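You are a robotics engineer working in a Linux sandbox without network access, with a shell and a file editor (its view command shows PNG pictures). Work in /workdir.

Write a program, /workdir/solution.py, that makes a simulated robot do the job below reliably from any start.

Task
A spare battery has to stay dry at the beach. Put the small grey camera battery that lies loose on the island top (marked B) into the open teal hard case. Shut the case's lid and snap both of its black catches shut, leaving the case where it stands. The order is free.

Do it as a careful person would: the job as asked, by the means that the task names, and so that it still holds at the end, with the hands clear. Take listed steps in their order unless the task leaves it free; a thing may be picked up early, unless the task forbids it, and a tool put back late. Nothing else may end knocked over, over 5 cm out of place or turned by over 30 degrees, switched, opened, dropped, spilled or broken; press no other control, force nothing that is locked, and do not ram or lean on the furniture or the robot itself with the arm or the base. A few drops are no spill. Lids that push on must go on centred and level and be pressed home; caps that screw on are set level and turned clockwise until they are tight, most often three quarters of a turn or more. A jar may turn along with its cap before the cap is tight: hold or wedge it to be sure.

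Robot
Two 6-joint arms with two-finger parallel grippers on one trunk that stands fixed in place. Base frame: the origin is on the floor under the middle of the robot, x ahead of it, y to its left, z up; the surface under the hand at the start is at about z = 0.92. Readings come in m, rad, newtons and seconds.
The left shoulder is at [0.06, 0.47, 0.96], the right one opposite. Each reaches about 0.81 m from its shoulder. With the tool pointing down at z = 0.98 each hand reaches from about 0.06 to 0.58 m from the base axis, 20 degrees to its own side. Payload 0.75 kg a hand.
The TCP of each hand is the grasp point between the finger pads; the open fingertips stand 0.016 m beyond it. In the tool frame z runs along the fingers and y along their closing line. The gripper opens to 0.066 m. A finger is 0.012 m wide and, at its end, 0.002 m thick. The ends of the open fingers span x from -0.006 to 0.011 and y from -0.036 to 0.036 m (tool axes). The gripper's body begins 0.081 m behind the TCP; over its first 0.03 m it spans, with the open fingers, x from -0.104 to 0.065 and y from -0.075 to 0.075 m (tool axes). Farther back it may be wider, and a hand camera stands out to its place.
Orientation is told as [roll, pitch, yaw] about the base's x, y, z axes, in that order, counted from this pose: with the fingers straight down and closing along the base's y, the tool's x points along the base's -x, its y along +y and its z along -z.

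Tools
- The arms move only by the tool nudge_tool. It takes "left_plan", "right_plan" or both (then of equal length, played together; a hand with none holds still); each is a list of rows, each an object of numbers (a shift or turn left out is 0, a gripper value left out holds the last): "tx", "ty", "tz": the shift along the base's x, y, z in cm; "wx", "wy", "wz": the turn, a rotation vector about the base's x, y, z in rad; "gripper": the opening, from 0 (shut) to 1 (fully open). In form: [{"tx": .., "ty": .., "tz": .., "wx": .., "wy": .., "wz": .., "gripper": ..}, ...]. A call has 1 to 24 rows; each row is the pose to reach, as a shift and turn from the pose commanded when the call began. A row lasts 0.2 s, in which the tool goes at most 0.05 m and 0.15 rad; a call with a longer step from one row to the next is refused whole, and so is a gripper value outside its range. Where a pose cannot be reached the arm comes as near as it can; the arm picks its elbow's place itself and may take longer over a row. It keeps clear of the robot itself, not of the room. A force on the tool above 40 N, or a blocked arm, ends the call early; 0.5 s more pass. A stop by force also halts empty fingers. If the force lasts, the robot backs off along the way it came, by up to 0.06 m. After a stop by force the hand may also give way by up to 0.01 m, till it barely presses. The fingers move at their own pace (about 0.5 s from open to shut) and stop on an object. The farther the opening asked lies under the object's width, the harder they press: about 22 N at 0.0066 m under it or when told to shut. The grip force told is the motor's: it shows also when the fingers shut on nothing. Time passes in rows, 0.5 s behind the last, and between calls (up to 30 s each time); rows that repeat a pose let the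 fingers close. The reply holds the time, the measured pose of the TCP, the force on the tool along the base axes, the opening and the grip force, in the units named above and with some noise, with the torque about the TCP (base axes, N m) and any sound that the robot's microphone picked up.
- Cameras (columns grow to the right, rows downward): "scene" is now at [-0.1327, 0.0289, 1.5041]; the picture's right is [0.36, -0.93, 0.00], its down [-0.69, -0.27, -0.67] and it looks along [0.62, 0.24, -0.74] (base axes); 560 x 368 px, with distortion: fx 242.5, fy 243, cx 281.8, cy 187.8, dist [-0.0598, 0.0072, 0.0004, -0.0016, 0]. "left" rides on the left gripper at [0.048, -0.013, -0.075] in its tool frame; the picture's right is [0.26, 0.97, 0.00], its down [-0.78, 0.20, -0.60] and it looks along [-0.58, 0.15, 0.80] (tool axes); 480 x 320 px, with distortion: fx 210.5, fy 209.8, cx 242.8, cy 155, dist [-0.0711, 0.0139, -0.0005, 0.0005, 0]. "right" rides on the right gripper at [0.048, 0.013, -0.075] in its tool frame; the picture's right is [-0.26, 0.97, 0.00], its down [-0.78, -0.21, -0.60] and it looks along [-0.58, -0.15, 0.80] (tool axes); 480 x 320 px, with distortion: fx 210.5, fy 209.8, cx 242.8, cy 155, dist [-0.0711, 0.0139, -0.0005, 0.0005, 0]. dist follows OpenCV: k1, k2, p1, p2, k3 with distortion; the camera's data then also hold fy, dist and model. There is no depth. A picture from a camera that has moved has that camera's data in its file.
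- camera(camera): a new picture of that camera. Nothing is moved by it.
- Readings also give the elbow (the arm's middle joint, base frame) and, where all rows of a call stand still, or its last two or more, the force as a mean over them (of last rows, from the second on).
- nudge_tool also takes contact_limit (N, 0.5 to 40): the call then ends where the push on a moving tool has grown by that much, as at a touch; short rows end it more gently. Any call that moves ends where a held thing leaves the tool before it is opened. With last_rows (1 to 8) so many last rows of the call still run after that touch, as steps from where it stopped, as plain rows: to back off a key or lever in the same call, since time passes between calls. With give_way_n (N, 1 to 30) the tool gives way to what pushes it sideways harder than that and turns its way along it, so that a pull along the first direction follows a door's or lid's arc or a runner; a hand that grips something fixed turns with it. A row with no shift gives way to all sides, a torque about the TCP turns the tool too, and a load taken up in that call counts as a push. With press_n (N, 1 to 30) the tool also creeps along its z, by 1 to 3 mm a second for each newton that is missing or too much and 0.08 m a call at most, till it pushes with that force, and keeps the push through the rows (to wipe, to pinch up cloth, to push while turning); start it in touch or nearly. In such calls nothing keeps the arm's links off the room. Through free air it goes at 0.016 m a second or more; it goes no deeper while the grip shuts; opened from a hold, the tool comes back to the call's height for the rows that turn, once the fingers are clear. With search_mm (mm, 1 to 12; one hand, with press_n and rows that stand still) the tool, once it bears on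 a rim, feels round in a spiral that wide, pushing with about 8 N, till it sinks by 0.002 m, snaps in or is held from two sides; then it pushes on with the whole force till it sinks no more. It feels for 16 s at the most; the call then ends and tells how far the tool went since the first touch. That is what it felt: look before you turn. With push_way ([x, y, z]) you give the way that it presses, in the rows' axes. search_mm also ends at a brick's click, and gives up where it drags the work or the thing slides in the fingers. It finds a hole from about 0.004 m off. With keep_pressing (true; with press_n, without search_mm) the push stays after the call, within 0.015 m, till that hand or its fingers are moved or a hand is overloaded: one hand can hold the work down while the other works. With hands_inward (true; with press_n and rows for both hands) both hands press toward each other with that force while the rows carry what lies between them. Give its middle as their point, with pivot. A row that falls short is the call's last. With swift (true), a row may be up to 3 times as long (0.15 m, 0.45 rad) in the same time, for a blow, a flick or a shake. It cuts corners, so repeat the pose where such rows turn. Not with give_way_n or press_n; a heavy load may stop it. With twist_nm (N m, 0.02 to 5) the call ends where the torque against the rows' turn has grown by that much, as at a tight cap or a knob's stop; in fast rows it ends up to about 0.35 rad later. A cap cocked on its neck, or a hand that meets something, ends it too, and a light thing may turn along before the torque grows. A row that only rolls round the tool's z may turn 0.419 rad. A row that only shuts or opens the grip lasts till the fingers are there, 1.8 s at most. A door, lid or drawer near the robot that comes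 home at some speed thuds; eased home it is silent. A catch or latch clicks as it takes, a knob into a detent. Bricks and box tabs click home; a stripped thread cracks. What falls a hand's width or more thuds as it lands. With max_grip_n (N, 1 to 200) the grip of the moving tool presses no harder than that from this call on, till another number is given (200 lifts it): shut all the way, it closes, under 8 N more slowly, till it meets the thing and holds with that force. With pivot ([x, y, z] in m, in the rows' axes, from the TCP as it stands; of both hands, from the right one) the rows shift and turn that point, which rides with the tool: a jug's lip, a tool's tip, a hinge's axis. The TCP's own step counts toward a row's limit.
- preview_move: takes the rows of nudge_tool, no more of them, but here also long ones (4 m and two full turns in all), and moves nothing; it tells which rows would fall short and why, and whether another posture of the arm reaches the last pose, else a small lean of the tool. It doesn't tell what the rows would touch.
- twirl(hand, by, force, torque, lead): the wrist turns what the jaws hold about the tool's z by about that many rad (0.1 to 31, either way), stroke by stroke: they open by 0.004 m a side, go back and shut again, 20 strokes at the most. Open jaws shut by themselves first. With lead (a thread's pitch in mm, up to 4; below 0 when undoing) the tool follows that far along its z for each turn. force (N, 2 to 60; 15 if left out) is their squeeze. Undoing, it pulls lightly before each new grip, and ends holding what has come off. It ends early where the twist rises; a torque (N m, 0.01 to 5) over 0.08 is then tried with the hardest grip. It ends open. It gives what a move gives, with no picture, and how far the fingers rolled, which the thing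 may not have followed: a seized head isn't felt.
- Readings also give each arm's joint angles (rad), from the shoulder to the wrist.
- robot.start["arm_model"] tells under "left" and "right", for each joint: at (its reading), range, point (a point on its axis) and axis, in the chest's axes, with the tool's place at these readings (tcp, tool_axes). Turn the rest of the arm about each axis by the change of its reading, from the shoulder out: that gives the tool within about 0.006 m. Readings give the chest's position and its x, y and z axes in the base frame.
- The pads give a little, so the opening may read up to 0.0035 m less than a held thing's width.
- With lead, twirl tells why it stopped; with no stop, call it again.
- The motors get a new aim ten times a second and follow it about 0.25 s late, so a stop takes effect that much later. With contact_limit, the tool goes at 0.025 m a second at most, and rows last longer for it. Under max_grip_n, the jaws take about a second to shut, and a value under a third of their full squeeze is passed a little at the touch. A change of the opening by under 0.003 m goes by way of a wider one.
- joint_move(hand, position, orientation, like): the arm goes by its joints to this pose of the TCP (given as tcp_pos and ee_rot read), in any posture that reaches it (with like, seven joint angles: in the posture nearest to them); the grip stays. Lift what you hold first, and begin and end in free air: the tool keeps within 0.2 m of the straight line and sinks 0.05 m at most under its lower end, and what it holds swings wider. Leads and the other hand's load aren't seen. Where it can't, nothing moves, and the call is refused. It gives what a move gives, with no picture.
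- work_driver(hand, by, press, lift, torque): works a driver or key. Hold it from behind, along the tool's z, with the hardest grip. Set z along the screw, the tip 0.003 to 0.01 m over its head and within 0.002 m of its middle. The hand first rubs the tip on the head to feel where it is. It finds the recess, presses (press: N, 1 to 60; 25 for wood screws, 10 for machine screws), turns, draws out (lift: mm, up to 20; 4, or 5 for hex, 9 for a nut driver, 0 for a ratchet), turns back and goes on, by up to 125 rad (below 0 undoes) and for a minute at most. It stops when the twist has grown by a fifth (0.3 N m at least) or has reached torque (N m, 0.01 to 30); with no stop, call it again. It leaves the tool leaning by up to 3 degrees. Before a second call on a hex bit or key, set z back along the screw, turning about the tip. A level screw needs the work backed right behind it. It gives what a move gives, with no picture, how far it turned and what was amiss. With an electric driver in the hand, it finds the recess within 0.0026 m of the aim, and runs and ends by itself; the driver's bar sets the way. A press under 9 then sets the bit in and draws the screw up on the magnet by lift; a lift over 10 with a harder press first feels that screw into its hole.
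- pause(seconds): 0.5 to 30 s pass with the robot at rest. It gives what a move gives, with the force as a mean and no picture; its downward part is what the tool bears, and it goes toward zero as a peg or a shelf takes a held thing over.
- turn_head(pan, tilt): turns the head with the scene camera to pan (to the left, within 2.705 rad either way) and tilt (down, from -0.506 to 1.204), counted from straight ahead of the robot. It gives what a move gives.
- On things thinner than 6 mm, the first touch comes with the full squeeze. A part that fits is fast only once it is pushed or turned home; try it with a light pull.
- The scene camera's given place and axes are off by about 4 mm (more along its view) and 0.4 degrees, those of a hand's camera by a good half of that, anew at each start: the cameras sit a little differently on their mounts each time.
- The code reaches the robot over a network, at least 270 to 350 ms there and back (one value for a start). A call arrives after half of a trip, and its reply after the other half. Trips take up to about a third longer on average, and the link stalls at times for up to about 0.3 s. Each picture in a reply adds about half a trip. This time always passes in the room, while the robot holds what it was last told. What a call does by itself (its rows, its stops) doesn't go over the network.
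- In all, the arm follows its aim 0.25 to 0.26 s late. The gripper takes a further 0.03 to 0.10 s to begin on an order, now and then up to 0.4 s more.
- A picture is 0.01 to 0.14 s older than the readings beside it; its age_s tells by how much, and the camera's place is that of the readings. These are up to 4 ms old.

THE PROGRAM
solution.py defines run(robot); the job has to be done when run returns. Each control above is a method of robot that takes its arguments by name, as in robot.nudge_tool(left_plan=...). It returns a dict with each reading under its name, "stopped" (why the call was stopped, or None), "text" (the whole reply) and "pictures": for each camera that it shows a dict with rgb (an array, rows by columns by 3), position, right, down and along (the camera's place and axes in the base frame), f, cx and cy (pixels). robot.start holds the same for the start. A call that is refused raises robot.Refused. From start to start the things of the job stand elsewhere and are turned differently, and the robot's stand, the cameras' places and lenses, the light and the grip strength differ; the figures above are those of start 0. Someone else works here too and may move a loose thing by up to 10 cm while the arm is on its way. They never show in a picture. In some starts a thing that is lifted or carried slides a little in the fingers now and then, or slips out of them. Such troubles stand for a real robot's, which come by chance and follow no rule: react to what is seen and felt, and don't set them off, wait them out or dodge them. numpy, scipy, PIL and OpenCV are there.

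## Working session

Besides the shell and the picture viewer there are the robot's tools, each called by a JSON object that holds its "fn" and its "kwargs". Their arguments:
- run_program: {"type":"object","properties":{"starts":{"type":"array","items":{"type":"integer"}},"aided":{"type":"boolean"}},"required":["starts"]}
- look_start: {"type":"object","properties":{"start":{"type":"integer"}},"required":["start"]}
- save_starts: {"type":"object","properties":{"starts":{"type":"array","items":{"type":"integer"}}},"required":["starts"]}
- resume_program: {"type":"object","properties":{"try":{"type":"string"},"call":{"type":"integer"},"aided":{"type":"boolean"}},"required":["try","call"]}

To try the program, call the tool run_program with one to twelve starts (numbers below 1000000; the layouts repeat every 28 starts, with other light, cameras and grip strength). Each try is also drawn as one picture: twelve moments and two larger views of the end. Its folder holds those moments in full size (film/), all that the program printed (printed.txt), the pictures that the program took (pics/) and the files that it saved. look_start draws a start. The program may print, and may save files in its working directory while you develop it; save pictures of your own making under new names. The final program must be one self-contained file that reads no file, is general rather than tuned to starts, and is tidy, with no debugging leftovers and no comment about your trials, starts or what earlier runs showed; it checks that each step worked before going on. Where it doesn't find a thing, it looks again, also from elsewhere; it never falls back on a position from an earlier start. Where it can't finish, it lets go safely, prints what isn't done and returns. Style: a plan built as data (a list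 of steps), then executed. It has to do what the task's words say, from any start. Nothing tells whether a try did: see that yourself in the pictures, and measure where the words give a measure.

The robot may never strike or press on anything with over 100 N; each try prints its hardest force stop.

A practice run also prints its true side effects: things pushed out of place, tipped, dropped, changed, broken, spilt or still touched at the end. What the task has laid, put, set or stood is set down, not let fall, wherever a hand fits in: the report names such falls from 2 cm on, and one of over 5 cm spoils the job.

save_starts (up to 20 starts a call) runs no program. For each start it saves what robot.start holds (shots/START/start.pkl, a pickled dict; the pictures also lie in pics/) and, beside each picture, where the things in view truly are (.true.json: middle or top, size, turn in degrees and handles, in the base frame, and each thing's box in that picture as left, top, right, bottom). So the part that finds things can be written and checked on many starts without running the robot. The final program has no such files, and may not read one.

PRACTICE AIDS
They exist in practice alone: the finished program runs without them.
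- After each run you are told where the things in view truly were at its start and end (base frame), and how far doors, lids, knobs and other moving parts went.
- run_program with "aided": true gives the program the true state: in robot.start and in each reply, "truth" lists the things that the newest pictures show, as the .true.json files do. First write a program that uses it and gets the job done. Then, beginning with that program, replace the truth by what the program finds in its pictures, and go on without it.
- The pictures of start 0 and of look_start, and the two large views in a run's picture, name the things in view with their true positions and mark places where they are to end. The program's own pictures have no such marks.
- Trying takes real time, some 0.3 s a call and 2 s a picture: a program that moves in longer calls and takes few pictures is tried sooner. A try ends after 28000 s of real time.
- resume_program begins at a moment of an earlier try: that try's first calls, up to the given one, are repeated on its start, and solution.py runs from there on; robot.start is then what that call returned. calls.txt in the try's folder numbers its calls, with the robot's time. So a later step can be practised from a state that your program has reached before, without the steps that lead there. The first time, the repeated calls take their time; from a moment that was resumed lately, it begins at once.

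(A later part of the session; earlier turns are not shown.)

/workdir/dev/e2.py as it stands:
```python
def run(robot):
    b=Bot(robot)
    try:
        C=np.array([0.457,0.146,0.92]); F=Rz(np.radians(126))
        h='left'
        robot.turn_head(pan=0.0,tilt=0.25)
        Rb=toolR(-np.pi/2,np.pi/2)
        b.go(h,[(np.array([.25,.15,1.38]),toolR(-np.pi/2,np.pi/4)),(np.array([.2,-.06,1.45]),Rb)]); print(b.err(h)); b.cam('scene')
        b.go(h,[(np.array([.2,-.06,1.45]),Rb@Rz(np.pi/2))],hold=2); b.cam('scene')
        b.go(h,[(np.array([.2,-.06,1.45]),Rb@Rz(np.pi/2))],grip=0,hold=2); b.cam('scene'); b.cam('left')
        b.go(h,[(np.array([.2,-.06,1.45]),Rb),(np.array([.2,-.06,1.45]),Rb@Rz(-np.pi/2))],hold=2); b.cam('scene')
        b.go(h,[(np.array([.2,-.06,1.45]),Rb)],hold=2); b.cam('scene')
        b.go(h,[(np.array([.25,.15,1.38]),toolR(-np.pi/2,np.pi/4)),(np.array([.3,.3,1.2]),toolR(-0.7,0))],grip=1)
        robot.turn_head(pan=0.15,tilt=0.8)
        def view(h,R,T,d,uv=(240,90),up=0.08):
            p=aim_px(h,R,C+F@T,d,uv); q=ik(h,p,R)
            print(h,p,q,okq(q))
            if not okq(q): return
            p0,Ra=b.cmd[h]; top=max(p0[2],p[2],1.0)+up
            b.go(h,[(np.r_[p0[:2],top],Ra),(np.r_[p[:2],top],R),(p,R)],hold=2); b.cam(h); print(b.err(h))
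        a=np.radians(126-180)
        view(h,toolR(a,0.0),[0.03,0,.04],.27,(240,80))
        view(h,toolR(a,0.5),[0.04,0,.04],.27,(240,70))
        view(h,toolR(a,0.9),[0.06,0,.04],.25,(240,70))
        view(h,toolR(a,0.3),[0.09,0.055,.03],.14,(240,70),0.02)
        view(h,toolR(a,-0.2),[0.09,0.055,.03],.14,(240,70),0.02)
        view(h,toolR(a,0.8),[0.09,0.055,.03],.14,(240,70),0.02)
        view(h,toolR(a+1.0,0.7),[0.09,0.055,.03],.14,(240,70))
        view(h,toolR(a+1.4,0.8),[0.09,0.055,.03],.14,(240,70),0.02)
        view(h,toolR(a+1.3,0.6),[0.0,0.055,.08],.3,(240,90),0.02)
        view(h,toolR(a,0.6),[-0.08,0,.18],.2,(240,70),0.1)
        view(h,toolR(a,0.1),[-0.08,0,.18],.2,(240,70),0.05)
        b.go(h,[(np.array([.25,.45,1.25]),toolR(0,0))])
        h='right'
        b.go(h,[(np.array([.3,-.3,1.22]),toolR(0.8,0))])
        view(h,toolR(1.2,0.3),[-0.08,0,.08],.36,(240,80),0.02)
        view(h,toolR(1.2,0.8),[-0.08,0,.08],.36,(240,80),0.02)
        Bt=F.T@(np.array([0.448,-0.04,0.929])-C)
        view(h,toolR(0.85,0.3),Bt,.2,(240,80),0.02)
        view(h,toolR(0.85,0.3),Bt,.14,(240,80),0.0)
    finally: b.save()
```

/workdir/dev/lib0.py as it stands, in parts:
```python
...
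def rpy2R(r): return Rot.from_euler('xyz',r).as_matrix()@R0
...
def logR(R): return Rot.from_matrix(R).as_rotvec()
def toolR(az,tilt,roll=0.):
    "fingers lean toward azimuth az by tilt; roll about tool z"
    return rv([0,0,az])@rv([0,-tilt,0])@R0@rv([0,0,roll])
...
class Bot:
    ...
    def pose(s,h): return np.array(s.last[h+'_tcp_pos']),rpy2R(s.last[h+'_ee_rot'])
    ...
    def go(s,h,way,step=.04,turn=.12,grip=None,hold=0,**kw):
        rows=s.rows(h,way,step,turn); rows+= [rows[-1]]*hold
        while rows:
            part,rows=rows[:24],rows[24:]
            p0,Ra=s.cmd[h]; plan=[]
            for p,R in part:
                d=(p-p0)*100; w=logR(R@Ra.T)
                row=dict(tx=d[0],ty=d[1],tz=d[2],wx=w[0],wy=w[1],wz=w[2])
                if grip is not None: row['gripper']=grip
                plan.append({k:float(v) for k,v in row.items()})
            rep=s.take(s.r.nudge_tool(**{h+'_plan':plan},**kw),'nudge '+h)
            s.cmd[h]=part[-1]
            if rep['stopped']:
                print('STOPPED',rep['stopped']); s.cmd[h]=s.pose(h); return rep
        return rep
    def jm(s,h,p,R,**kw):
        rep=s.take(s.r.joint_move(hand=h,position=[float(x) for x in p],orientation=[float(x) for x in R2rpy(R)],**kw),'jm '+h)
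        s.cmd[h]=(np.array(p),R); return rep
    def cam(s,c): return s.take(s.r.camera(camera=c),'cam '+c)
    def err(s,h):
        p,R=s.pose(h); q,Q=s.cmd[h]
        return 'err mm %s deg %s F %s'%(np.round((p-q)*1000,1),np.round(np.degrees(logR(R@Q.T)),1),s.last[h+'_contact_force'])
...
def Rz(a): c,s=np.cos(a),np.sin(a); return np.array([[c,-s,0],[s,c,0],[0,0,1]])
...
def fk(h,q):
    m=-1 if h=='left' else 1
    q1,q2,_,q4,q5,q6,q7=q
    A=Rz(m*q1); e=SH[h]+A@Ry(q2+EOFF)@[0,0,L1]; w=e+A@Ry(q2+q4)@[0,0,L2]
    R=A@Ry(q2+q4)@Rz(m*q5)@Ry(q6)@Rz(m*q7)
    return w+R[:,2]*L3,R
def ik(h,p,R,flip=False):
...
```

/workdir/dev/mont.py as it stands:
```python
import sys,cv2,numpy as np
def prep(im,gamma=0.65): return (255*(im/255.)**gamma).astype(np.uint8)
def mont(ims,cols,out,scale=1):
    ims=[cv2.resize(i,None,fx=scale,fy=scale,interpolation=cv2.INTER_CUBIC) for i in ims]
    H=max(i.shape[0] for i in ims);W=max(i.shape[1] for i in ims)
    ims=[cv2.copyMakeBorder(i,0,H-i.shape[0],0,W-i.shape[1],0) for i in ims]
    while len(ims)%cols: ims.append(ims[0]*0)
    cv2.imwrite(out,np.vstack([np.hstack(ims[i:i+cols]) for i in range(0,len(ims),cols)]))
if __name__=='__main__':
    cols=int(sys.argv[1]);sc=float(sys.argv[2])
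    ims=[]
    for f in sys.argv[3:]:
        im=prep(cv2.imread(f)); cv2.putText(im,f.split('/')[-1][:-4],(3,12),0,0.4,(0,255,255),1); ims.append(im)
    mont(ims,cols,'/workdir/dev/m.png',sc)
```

{"fn": "run_program", "kwargs": {"starts": [22], "aided": true}}

```text
start 22: the program ran to its end; ended at 78 s after 43 calls; force stops 0; side effects: none; picture: runs/005_start22/film.png
truly, at the start (base frame, m): camera battery middle [0.448, -0.04, 0.929], turned -120.0 degrees; hard case middle [0.457, 0.146, 0.945], turned -144.0 degrees; hard case lid middle [0.511, 0.071, 1.037], turned to 100.4 degrees (shut 0.0, open 120.0); left case catch middle [0.451, 0.249, 0.948], turned to 80.0 degrees (shut 0.0, open 80.0); right case catch middle [0.361, 0.185, 0.948], turned to 80.0 degrees (shut 0.0, open 80.0)
truly, at the end (base frame, m): camera battery middle [0.448, -0.04, 0.929], turned -120.0 degrees; hard case middle [0.457, 0.146, 0.945], turned -144.0 degrees; hard case lid middle [0.511, 0.071, 1.037], turned to 100.4 degrees (shut 0.0, open 120.0); left case catch middle [0.451, 0.249, 0.948], turned to 80.0 degrees (shut 0.0, open 80.0); right case catch middle [0.361, 0.185, 0.948], turned to 80.0 degrees (shut 0.0, open 80.0); wallet middle [0.65, 0.504, 0.929], turned -76.0 degrees; tripod leg middle [0.78, -0.252, 1.002], turned to -0.0 degrees (shut -60.0, open 60.0); tripod leg middle [0.782, -0.285, 1.046], turned to -0.0 degrees (shut -60.0, open 60.0); tripod leg middle [0.755, -0.326, 1.042], turned to -0.0 degrees (shut -60.0, open 60.0); tripod leg middle [0.722, -0.342, 0.996], turned to -0.0 degrees (shut -60.0, open 60.0); tripod leg middle [0.769, -0.232, 0.952], turned to 0.0 degrees (shut -60.0, open 60.0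); tripod leg middle [0.69, -0.357, 0.95], turned to -0.0 degrees (shut -60.0, open 60.0)
truly, parts that move: hard case lid turns from 0 (shut) to 120 (open) degrees: 100.4 at the start, 100.4 to 100.4 on the way, 100.4 at the end; left case catch turns from 0 (shut) to 80 (open) degrees: 80 at the start, 80 to 80 on the way, 80 at the end; right case catch turns from 0 (shut) to 80 (open) degrees: 80 at the start, 80 to 80 on the way, 80 at the end; tripod leg turns from -60 (shut) to 60 (open) degrees: -0 at the start, -0 to -0 on the way, -0 at the end; tripod leg turns from -60 (shut) to 60 (open) degrees: -0 at the start, -0 to -0 on the way, -0 at the end; tripod leg turns from -60 (shut) to 60 (open) degrees: -0 at the start, -0 to -0 on the way, -0 at the end; tripod leg turns from -60 (shut) to 60 (open) degrees: -0 at the start, -0 to -0 on the way, -0 at the end; tripod leg turns from -60 (shut) to 60 (open) degrees: -0 at the start, -0 to -0 on the way, -0 at the end
err mm [ 55.3 230.  -91.9] deg [49.4  9.8  8.4] F [-6.3, 5.3, -10.6]
left [0.4188 0.1912 1.1432] [ 0.6606  0.4793  0.      0.5904 -0.      2.0719 -0.2819] True
err mm [ 54.8 232.3 -90.2] deg [ 50.3 -16.2 -72.4] F [1.7, -1.3, 6.8]
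left [0.3701 0.2628 1.1145] [ 0.4724 -0.2418  0.      1.7319  0.2344  1.2076 -0.504 ] True
err mm [ 54.3 232.  -90.2] deg [ 68.  -39.7 -43. ] F [0.1, -2.0, 7.2]
left [0.3394 0.3069 1.053 ] [ 0.1927 -0.5299  0.      2.3425  0.8529  0.7877 -1.2041] True
err mm [ 55.9 230.9  34.6] deg [ 74.2 -47.7 -12.2] F [12.5, 2.2, 4.9]
left [0.361  0.1937 1.0117] [ 0.7092 -0.0098  0.      1.7754  0.0773  1.0848 -0.2594] True
err mm [ 53.5 231.9  39.2] deg [ 62.1 -31.4 -56.2] F [-1.0, -1.6, 7.2]
left [0.3788 0.1693 1.0066] [ 0.7716  0.4226  0.      1.1713 -0.0343  1.7448 -0.1734] True
err mm [ 52.7 230.1  38.9] deg [ 41.4  -3.5 -78.9] F [2.1, -1.7, 7.4]
left [0.344  0.2172 1.0018] [ 0.6009 -0.2983  0.      2.293   0.5924  0.4449 -0.7888] True
err mm [ 53.7 230.5  40.4] deg [ 73.7 -47.4 -19.6] F [0.4, -2.7, 4.6]
left [0.3307 0.1902 1.0049] [ 1.1109 -0.0659  0.      1.9966 -0.7574  1.0408  1.5088] True
err mm [ 53.6 229.7  41.1] deg [ 76.9  36.5 -28.1] F [1.4, -2.2, 7.2]
left [0.3267 0.1763 1.0018] [ 1.2014  0.1461  0.      1.7904 -0.8152  1.3795  1.8961] True
err mm [ 52.9 228.1  40.2] deg [ 58.9  64.9 -20.1] F [1.8, -1.8, 6.6]
left [0.2676 0.0496 1.1436] [ 1.3526  0.4829  0.      0.7111 -0.648   1.9569  1.4614] True
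err mm [103.  332.3  53.9] deg [ 62.8  53.6 -25.4] F [-8.9, 8.4, -9.7]
left [0.4658 0.1376 1.1971] [ 0.6177  0.3097  0.      0.7971  0.1823  1.4614 -0.2912] True
err mm [-95.2 243.8   2.2] deg [83.2  4.8 35.3] F [-7.2, 6.9, -9.4]
left [0.498  0.0932 1.2178] None False
right [ 0.4401 -0.0329  1.2418] None False
right [ 0.4038 -0.1262  1.1501] [ 0.6243  0.0056  0.      1.4667  0.4787  1.0119 -0.6932] True
err mm [  4.8   3.6 -14.8] deg [-1.1  1.7  0.2] F [16.0, 12.6, 8.3]
right [ 0.4172 -0.0685  1.0378] [ 0.843   0.4293  0.      1.0728  0.0021  1.3394 -0.0072] True
err mm [ -1.4  -7.3 128.3] deg [ 3.3 -1.7  2.8] F [-11.2, -11.7, -9.8]
right [ 0.4428 -0.0472  0.9879] [ 0.8332  0.5668  0.      1.0121  0.0052  1.2627 -0.0176] True
err mm [-27.1 -28.2 178. ] deg [ 3.3 -1.7  2.7] F [0.0, -1.7, 2.9]
```

```bash
cd /workdir; cat > dev/showlog.py <<'E'
import pickle,sys
std=('time','left_tcp','left_ee','left_con','left_mom','left_grip','left_joint a','left_elbow','right_tcp','right_ee','right_con','right_mom','right_grip','right_joint a','right_elbow','chest','head','taken','left joints allow','right joints allow')
L=pickle.load(open(sys.argv[1]+'/log.pkl','rb'))
for i,(w,r) in enumerate(L):
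    ex=[l for l in r['text'].split('\n') if not l.startswith(std)]
    h='left' if 'left' in w else 'right'
    if h+'_tcp_pos' in r: print(i,w,r[h+'_tcp_pos'],r[h+'_ee_rot'],r[h+'_joint angles'],r['stopped'],ex)
E
python3 dev/showlog.py runs/005_start22 | cut -c1-420 | (head -4; echo; tail -5); python3 -c "
import pickle
L=pickle.load(open('runs/005_start22/log.pkl','rb'))
print([k for k in L[1][1]])"
```

```text
0 start [0.3001, -0.4701, 1.1581] [-0.002, 0.007, 0.002] [0.002, -0.337, 0.0, 1.585, -0.002, 1.901, -0.002] None []
1 nudge left [0.2553, 0.17, 1.3581] [-0.117, -0.693, -1.297] [0.754, 0.19, 0.0, 0.281, 0.503, 2.051, -0.208] None ['left hand out of reach, approached as far as the arm can: row 14 (row 14: the arm is stretched; short by 0.016 m and 0.122 rad)']
3 nudge left [0.2569, 0.1622, 1.353] [1.612, -0.19, -2.288] [1.319, -0.531, 0.0, 1.777, -1.201, 0.663, -0.297] None ['left_mean force: [1.93, -10.77, 11.07]', 'right_mean force: [-0.25, 0.49, -0.53]']
5 nudge left [0.2565, 0.1622, 1.3522] [1.614, -0.187, -2.295] [1.318, -0.534, 0.0, 1.782, -1.199, 0.653, -0.3] None ['left_mean force: [1.21, -7.52, 4.7]', 'right_mean force: [-0.28, 0.34, -0.7]']

[0.606, -0.075, 0.0, 1.1, 0.005, 2.119, -0.18] None []
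36 nudge right [0.4086, -0.1226, 1.1353] [0.028, -0.771, 1.183] [0.623, 0.04, 0.0, 1.461, 0.48, 1.019, -0.695] None ['left_mean force: [7.65, -8.48, 4.74]', 'right_mean force: [15.51, 11.53, 8.58]']
38 nudge right [0.4158, -0.0758, 1.1661] [0.014, -0.363, 0.895] [0.822, 0.618, 0.0, 0.298, 0.042, 1.864, -0.058] None ['right hand out of reach, approached as far as the arm can: row 7 (row 7: the arm is stretched; short by 0.008 m and 0.087 rad)']
40 nudge right [0.4157, -0.0754, 1.1659] [0.014, -0.363, 0.893] [0.822, 0.623, 0.0, 0.288, 0.042, 1.869, -0.056] None ['right hand out of reach, approached as far as the arm can: row 2 (row 2: the arm is stretched; short by 0.033 m and 0.0 rad)']
['stopped', 'text', 'time', 'left_tcp_pos', 'left_ee_rot', 'left_contact_force', 'left_moment', 'left_grip_width', 'left_grip_force', 'left_joint angles', 'left_elbow', 'left hand out of reach, approached as far as the arm can', 'right_tcp_pos', 'right_ee_rot', 'right_contact_force', 'right_moment', 'right_grip_width', 'right_grip_force', 'right_joint angles', 'right_elbow', "left joints allow a turn about the tool's z of", 'chest position', 'chest axes', 'head pan, tilt', 'truth', 'pictures']
```

```bash
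cd /workdir; python3 - <<'E'
import re
s=open('dev/lib0.py').read()
s=s.replace("""            if rep['stopped']:
                print('STOPPED',rep['stopped']); s.cmd[h]=s.pose(h); return rep""","""            if rep['stopped'] or 'out of reach' in rep['text']:
                print('STOPPED',rep['stopped'],[l for l in rep['text'].split('\\n') if 'reach' in l]); s.cmd[h]=s.pose(h); return rep""")
s=s.replace("    def jm(s","""    def jgo(s,h,p,R,**kw):
        q0=ik(h,*s.cmd[h]); q1=ik(h,p,R)
        if q0 is None: q0=np.array(s.last[h+'_joint angles'])
        n=1
        while True:
            way=[fk(h,q0+(q1-q0)*i/n) for i in range(n+1)]
            if all(np.linalg.norm(a[0]-c[0])<.038 and np.linalg.norm(logR(a[1]@c[1].T))<.115 for a,c in zip(way,way[1:])): break
            n+=1
        return s.go(h,way[1:],**kw)
    def jm(s""")
open('dev/lib0.py','w').write(s)
s=open('dev/e2.py').read()
a=s.index("        Rb=toolR"); e=s.index("        robot.turn_head(pan=0.15")
s=s[:a]+"""        Rb=toolR(-np.pi/2,np.pi/2); P=np.array([.2,-.06,1.42])
        b.jgo(h,P,Rb,hold=2); print(b.err(h)); b.cam('scene')
        b.go(h,[(P,Rb@Rz(np.pi/2))],hold=2); b.cam('scene')
        b.go(h,[(P,Rb@Rz(np.pi/2))],grip=0,hold=2); b.cam('scene'); b.cam('left')
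        b.go(h,[(P,Rb),(P,Rb@Rz(-np.pi/2))],hold=2); b.cam('scene')
        b.go(h,[(P,Rb)],hold=2); b.cam('scene')
        b.jgo(h,np.array([.3,.3,1.2]),toolR(-0.7,0),grip=1)
"""+s[e:]
s=s.replace("""            p0,Ra=b.cmd[h]; top=max(p0[2],p[2],1.0)+up
            b.go(h,[(np.r_[p0[:2],top],Ra),(np.r_[p[:2],top],R),(p,R)],hold=2); b.cam(h); print(b.err(h))""","""            b.jgo(h,p,R,hold=2); b.cam(h); print(b.err(h))""")
s=s.replace("        view(h,toolR(a,0.6),[-0.08,0,.18]","        b.jgo(h,np.array([.3,.25,1.2]),toolR(-0.7,0.3))\n        view(h,toolR(a,0.6),[-0.08,0,.18]")
s=s.replace("b.go(h,[(np.array([.25,.45,1.25]),toolR(0,0))])","b.jgo(h,np.array([.25,.45,1.2]),toolR(0,0))").replace("b.go(h,[(np.array([.3,-.3,1.22]),toolR(0.8,0))])","b.jgo(h,np.array([.3,-.3,1.2]),toolR(0.8,0))").replace("toolR(1.2,0.3),[-0.08,0,.08],.36","toolR(1.0,0.5),[-0.08,0,.08],.36")
open('dev/e2.py','w').write(s)
E
cat dev/lib0.py dev/e2.py > solution.py
```

```text
(no output)
```

{"fn": "run_program", "kwargs": {"starts": [22], "aided": true}}

```text
start 22: the program ran to its end; ended at 87 s after 44 calls; force stops 0; side effects: none; picture: runs/006_start22/film.png
truly, at the start (base frame, m): camera battery middle [0.448, -0.04, 0.929], turned -120.0 degrees; hard case middle [0.457, 0.146, 0.945], turned -144.0 degrees; hard case lid middle [0.511, 0.071, 1.037], turned to 100.4 degrees (shut 0.0, open 120.0); left case catch middle [0.451, 0.249, 0.948], turned to 80.0 degrees (shut 0.0, open 80.0); right case catch middle [0.361, 0.185, 0.948], turned to 80.0 degrees (shut 0.0, open 80.0)
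truly, at the end (base frame, m): camera battery middle [0.448, -0.04, 0.929], turned -120.0 degrees; hard case middle [0.457, 0.146, 0.945], turned -144.0 degrees; hard case lid middle [0.512, 0.07, 1.036], turned to 101.2 degrees (shut 0.0, open 120.0); left case catch middle [0.45, 0.249, 0.948], turned to 80.0 degrees (shut 0.0, open 80.0); right case catch middle [0.361, 0.185, 0.948], turned to 80.0 degrees (shut 0.0, open 80.0); island top drawer middle [0.526, 0.147, 0.719], slid to 0.0 (shut 0.0, open 0.38); tripod leg middle [0.769, -0.232, 0.952], turned to 0.0 degrees (shut -60.0, open 60.0); phone middle [0.808, -0.125, 0.925], turned -141.0 degrees; tripod leg middle [0.78, -0.252, 1.002], turned to -0.0 degrees (shut -60.0, open 60.0); tripod leg middle [0.69, -0.357, 0.95], turned to -0.0 degrees (shut -60.0, open 60.0); tripod leg middle [0.722, -0.342, 0.996], turned to -0.0 degrees (shut -60.0, open 60.0); power bank middle [0.853, -0.073, 0.931], turned -141.0 degrees; tripod leg middle [0.782, -0.285, 1.046], turned to -0.0 degrees (shut -60.0, open 60.0); dry pouch middle [0.847, -0.121, 0.931]; tripod leg middle [0.755, -0.326, 1.042], turned to -0.0 degrees (shut -60.0, open 60.0); flexible tripod middle [0.78, -0.322, 1.096], turned -90.0 degrees
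truly, parts that move: hard case lid turns from 0 (shut) to 120 (open) degrees: 100.4 at the start, 100.4 to 101.2 on the way, 101.2 at the end; left case catch turns from 0 (shut) to 80 (open) degrees: 80 at the start, 80 to 80 on the way, 80 at the end; right case catch turns from 0 (shut) to 80 (open) degrees: 80 at the start, 80 to 80 on the way, 80 at the end; island top drawer slides from 0 (shut) to 380 (open) mm: 0 at the start, 0 to 0 on the way, 0 at the end; tripod leg turns from -60 (shut) to 60 (open) degrees: -0 at the start, -0 to -0 on the way, -0 at the end; tripod leg turns from -60 (shut) to 60 (open) degrees: -0 at the start, -0 to -0 on the way, -0 at the end; tripod leg turns from -60 (shut) to 60 (open) degrees: -0 at the start, -0 to -0 on the way, -0 at the end; tripod head turns from -45 (shut) to 45 (open) degrees: 12 at the start, 12 to 12 on the way, 12 at the end
err mm [ 1.2 -1.3 -4.6] deg [ 0.6  0.6 -0.3] F [-7.5, 17.9, -16.3]
left [0.4188 0.1912 1.1432] [ 0.6606  0.4793  0.      0.5904 -0.      2.0719 -0.2819] True
err mm [-1.7  1.9 -0.1] deg [-0.2  0.8  0.4] F [-23.1, 17.2, -20.6]
left [0.3701 0.2628 1.1145] [ 0.4724 -0.2418  0.      1.7319  0.2344  1.2076 -0.504 ] True
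err mm [ 0.7  1.8 -6.9] deg [-0.   1.6 -0.2] F [13.3, -7.0, 8.8]
left [0.3394 0.3069 1.053 ] [ 0.1927 -0.5299  0.      2.3425  0.8529  0.7877 -1.2041] True
err mm [-0.1  2.4 -2.7] deg [-0.   1.2 -0.4] F [12.4, -2.2, 5.5]
left [0.361  0.1937 1.0117] [ 0.7092 -0.0098  0.      1.7754  0.0773  1.0848 -0.2594] True
err mm [-3.7  5.5 -1.7] deg [-0.5  0.5 -0. ] F [-11.9, 11.2, -6.0]
left [0.3788 0.1693 1.0066] [ 0.7716  0.4226  0.      1.1713 -0.0343  1.7448 -0.1734] True
err mm [-2.6  3.1 -1.4] deg [-0.3  0.7  0.4] F [-15.6, 15.5, -7.9]
left [0.344  0.2172 1.0018] [ 0.6009 -0.2983  0.      2.293   0.5924  0.4449 -0.7888] True
err mm [-2.1  0.3 -7.2] deg [ 0.2  1.4 -0.8] F [11.4, -9.8, 1.1]
left [0.3307 0.1902 1.0049] [ 1.1109 -0.0659  0.      1.9966 -0.7574  1.0408  1.5088] True
err mm [-3.1  4.8 -0. ] deg [ 0.1 -0.2 -0.3] F [-3.3, 7.0, 0.5]
left [0.3267 0.1763 1.0018] [ 1.2014  0.1461  0.      1.7904 -0.8152  1.3795  1.8961] True
err mm [-2.3  4.6 -0.5] deg [ 0.5  0.  -0.3] F [-4.8, 15.2, -3.6]
left [0.2676 0.0496 1.1436] [ 1.3526  0.4829  0.      0.7111 -0.648   1.9569  1.4614] True
err mm [-1.3  1.6 -0.1] deg [ 0.6 -0.6 -0.3] F [-4.8, 26.7, -16.7]
left [0.4658 0.1376 1.1971] [ 0.6177  0.3097  0.      0.7971  0.1823  1.4614 -0.2912] True
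err mm [-3.9  0.3 -4.1] deg [ 0.3  1.2 -0.2] F [-19.4, 13.6, -16.3]
left [0.498  0.0932 1.2178] None False
right [ 0.3941 -0.0562  1.2113] None False
right [ 0.4038 -0.1262  1.1501] [ 0.6243  0.0056  0.      1.4667  0.4787  1.0119 -0.6932] True
err mm [-0.  -1.5  0.7] deg [ 0.3 -0.1 -0.1] F [1.2, -0.3, 8.2]
right [ 0.4172 -0.0685  1.0378] [ 0.843   0.4293  0.      1.0728  0.0021  1.3394 -0.0072] True
err mm [-0.8 -2.8 -4.1] deg [-0.2  0.4 -0.1] F [-14.4, -17.2, -8.1]
right [ 0.4428 -0.0472  0.9879] [ 0.8332  0.5668  0.      1.0121  0.0052  1.2627 -0.0176] True
err mm [-4.8 -0.6 -5. ] deg [-0.6  0.7  0. ] F [-18.0, -17.8, -5.3]
```

```bash
cd /workdir; ls runs/006_start22/pics/*.png | tr '\n' ' '; cat > dev/grid.py <<'E'
exec(open('dev/lib0.py').read())
import sys; sys.path.insert(0,'dev'); from mont import *
def proj(P,X):
    C=np.array([P['right'],P['down'],P['along']]); x=(np.atleast_2d(X)-P['position'])@C.T
    u=x[:,0]/x[:,2];v=x[:,1]/x[:,2];r=u*u+v*v;k1,k2,p1,p2,_=P['dist'];g=1+k1*r+k2*r*r
    return np.c_[P['f']*(u*g+2*p1*u*v+p2*(r+2*u*u))+P['cx'],P['fy']*(v*g+p1*(r+2*v*v)+2*p2*u*v)+P['cy']]
L=pickle.load(open('runs/006_start22/log.pkl','rb'))
ims=[]
for w,r in L:
    if 'left_tcp_pos' in r: last=r
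    if w=='cam scene':
        P=r['pictures']['scene'];p=np.array(last['left_tcp_pos']);R=rpy2R(last['left_ee_rot'])
        v=R.T@(p-P['position']); ax=0 if abs(v[0])<abs(v[1]) else 1
        S=2600; zz,aa=np.meshgrid(np.arange(-.24,.04,1/S),np.arange(-.12,.12,1/S))
        X=np.zeros((zz.size,3));X[:,2]=zz.ravel();X[:,ax]=aa.ravel()
        uv=proj(P,p+X@R.T).astype(np.float32)
        im=cv2.remap(P['rgb'][:,:,::-1],uv[:,0].reshape(zz.shape),uv[:,1].reshape(zz.shape),cv2.INTER_CUBIC)
        im=prep(im,0.55)
        for z in np.arange(-.24,.04,.02):
            x=int((z+.24)*S); im[::4,x]=(0,255,0); cv2.putText(im,'%d'%round(z*1000),(x,12),0,.4,(0,255,255))
        for a in np.arange(-.12,.119,.02):
            x=int((a+.12)*S); im[x,::4]=(0,255,0); cv2.putText(im,'%s%d'%('xy'[ax],round(a*1000)),(0,x+12),0,.4,(0,255,255))
        print(v); ims.append(im)
mont([ims[i] for i in (0,1,2,4)],2,'dev/m.png')
E
python3 dev/grid.py
```

```text
runs/006_start22/pics/000_left.png runs/006_start22/pics/000_right.png runs/006_start22/pics/000_scene.png runs/006_start22/pics/004_scene.png runs/006_start22/pics/006_scene.png runs/006_start22/pics/008_scene.png runs/006_start22/pics/009_left.png runs/006_start22/pics/013_scene.png runs/006_start22/pics/015_scene.png runs/006_start22/pics/020_left.png runs/006_start22/pics/023_left.png runs/006_start22/pics/025_left.png runs/006_start22/pics/028_left.png runs/006_start22/pics/030_left.png runs/006_start22/pics/033_left.png runs/006_start22/pics/035_left.png runs/006_start22/pics/038_left.png runs/006_start22/pics/041_left.png runs/006_start22/pics/045_left.png runs/006_start22/pics/050_right.png runs/006_start22/pics/053_right.png runs/006_start22/pics/055_right.png [0.137  0.3155 0.0611]
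[ 0.3146 -0.135   0.0633]
[ 0.3137 -0.1371  0.0629]
[-0.3185  0.1485  0.0801]
[0.1441 0.3173 0.0718]
```

View /workdir/dev/m.png

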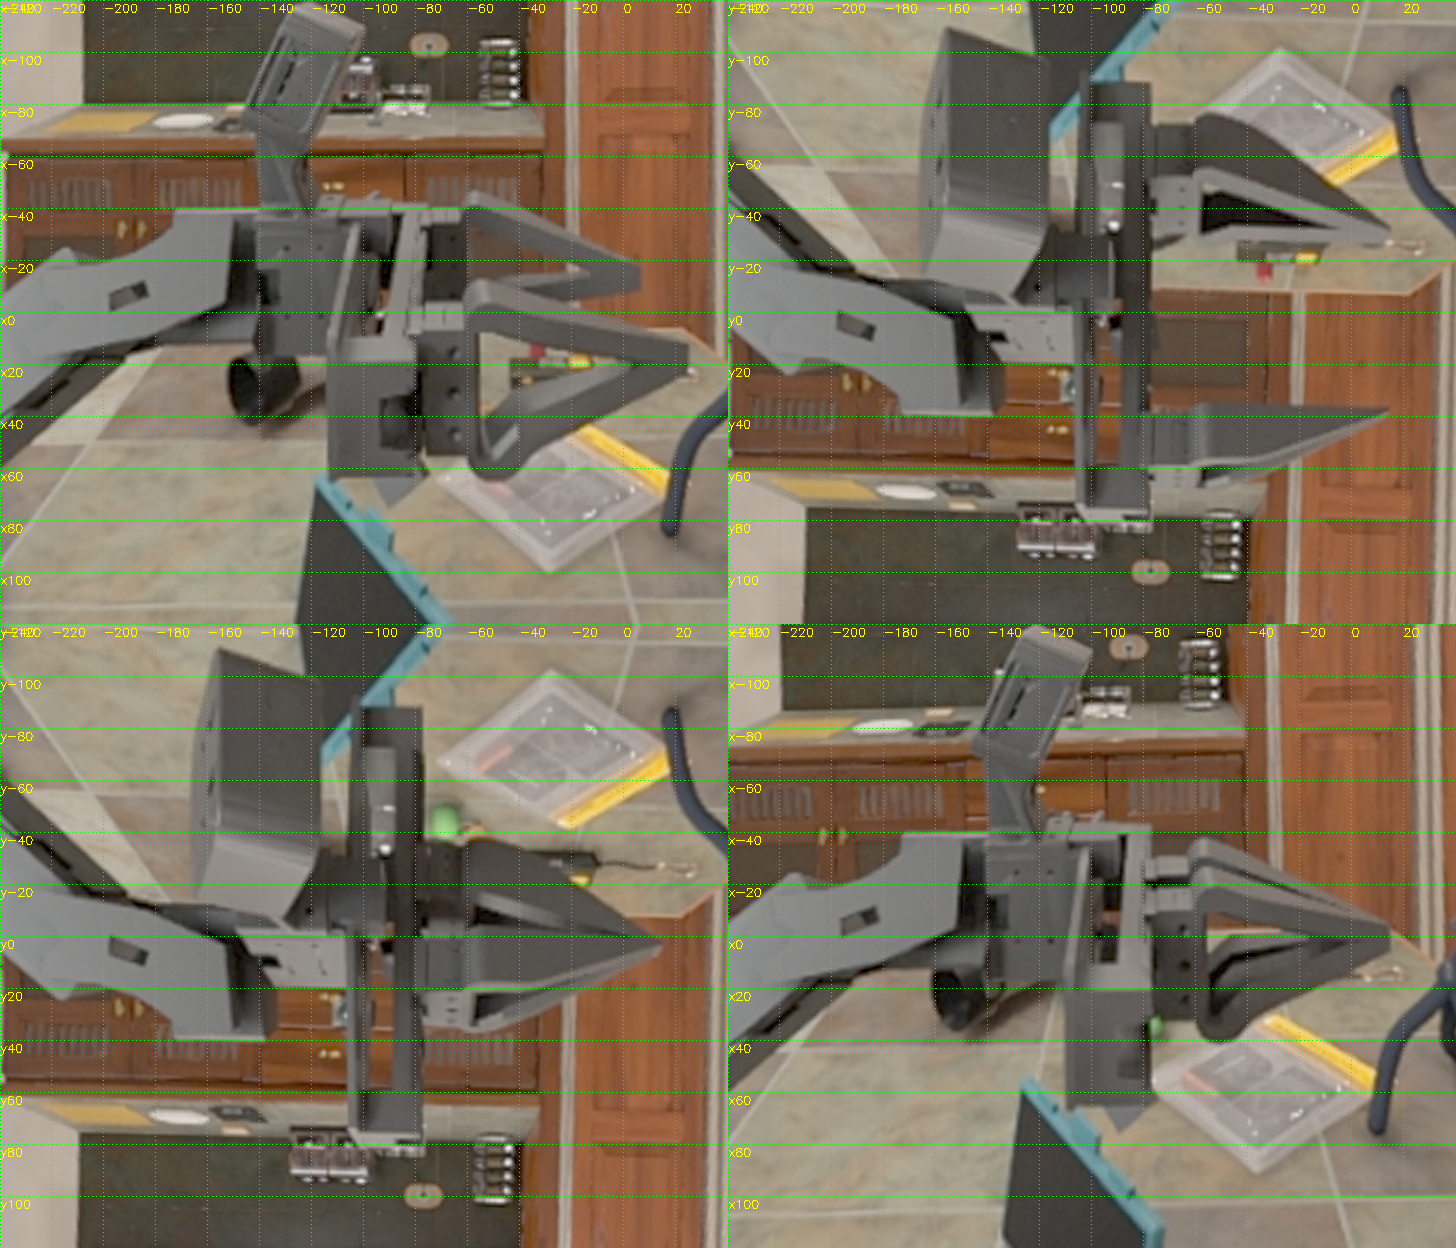

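```bash
cd /workdir; python3 dev/mont.py 2 1.9 runs/006_start22/pics/0{23,28,33,35,38,41}_left.png
```

```text
(no output)
```

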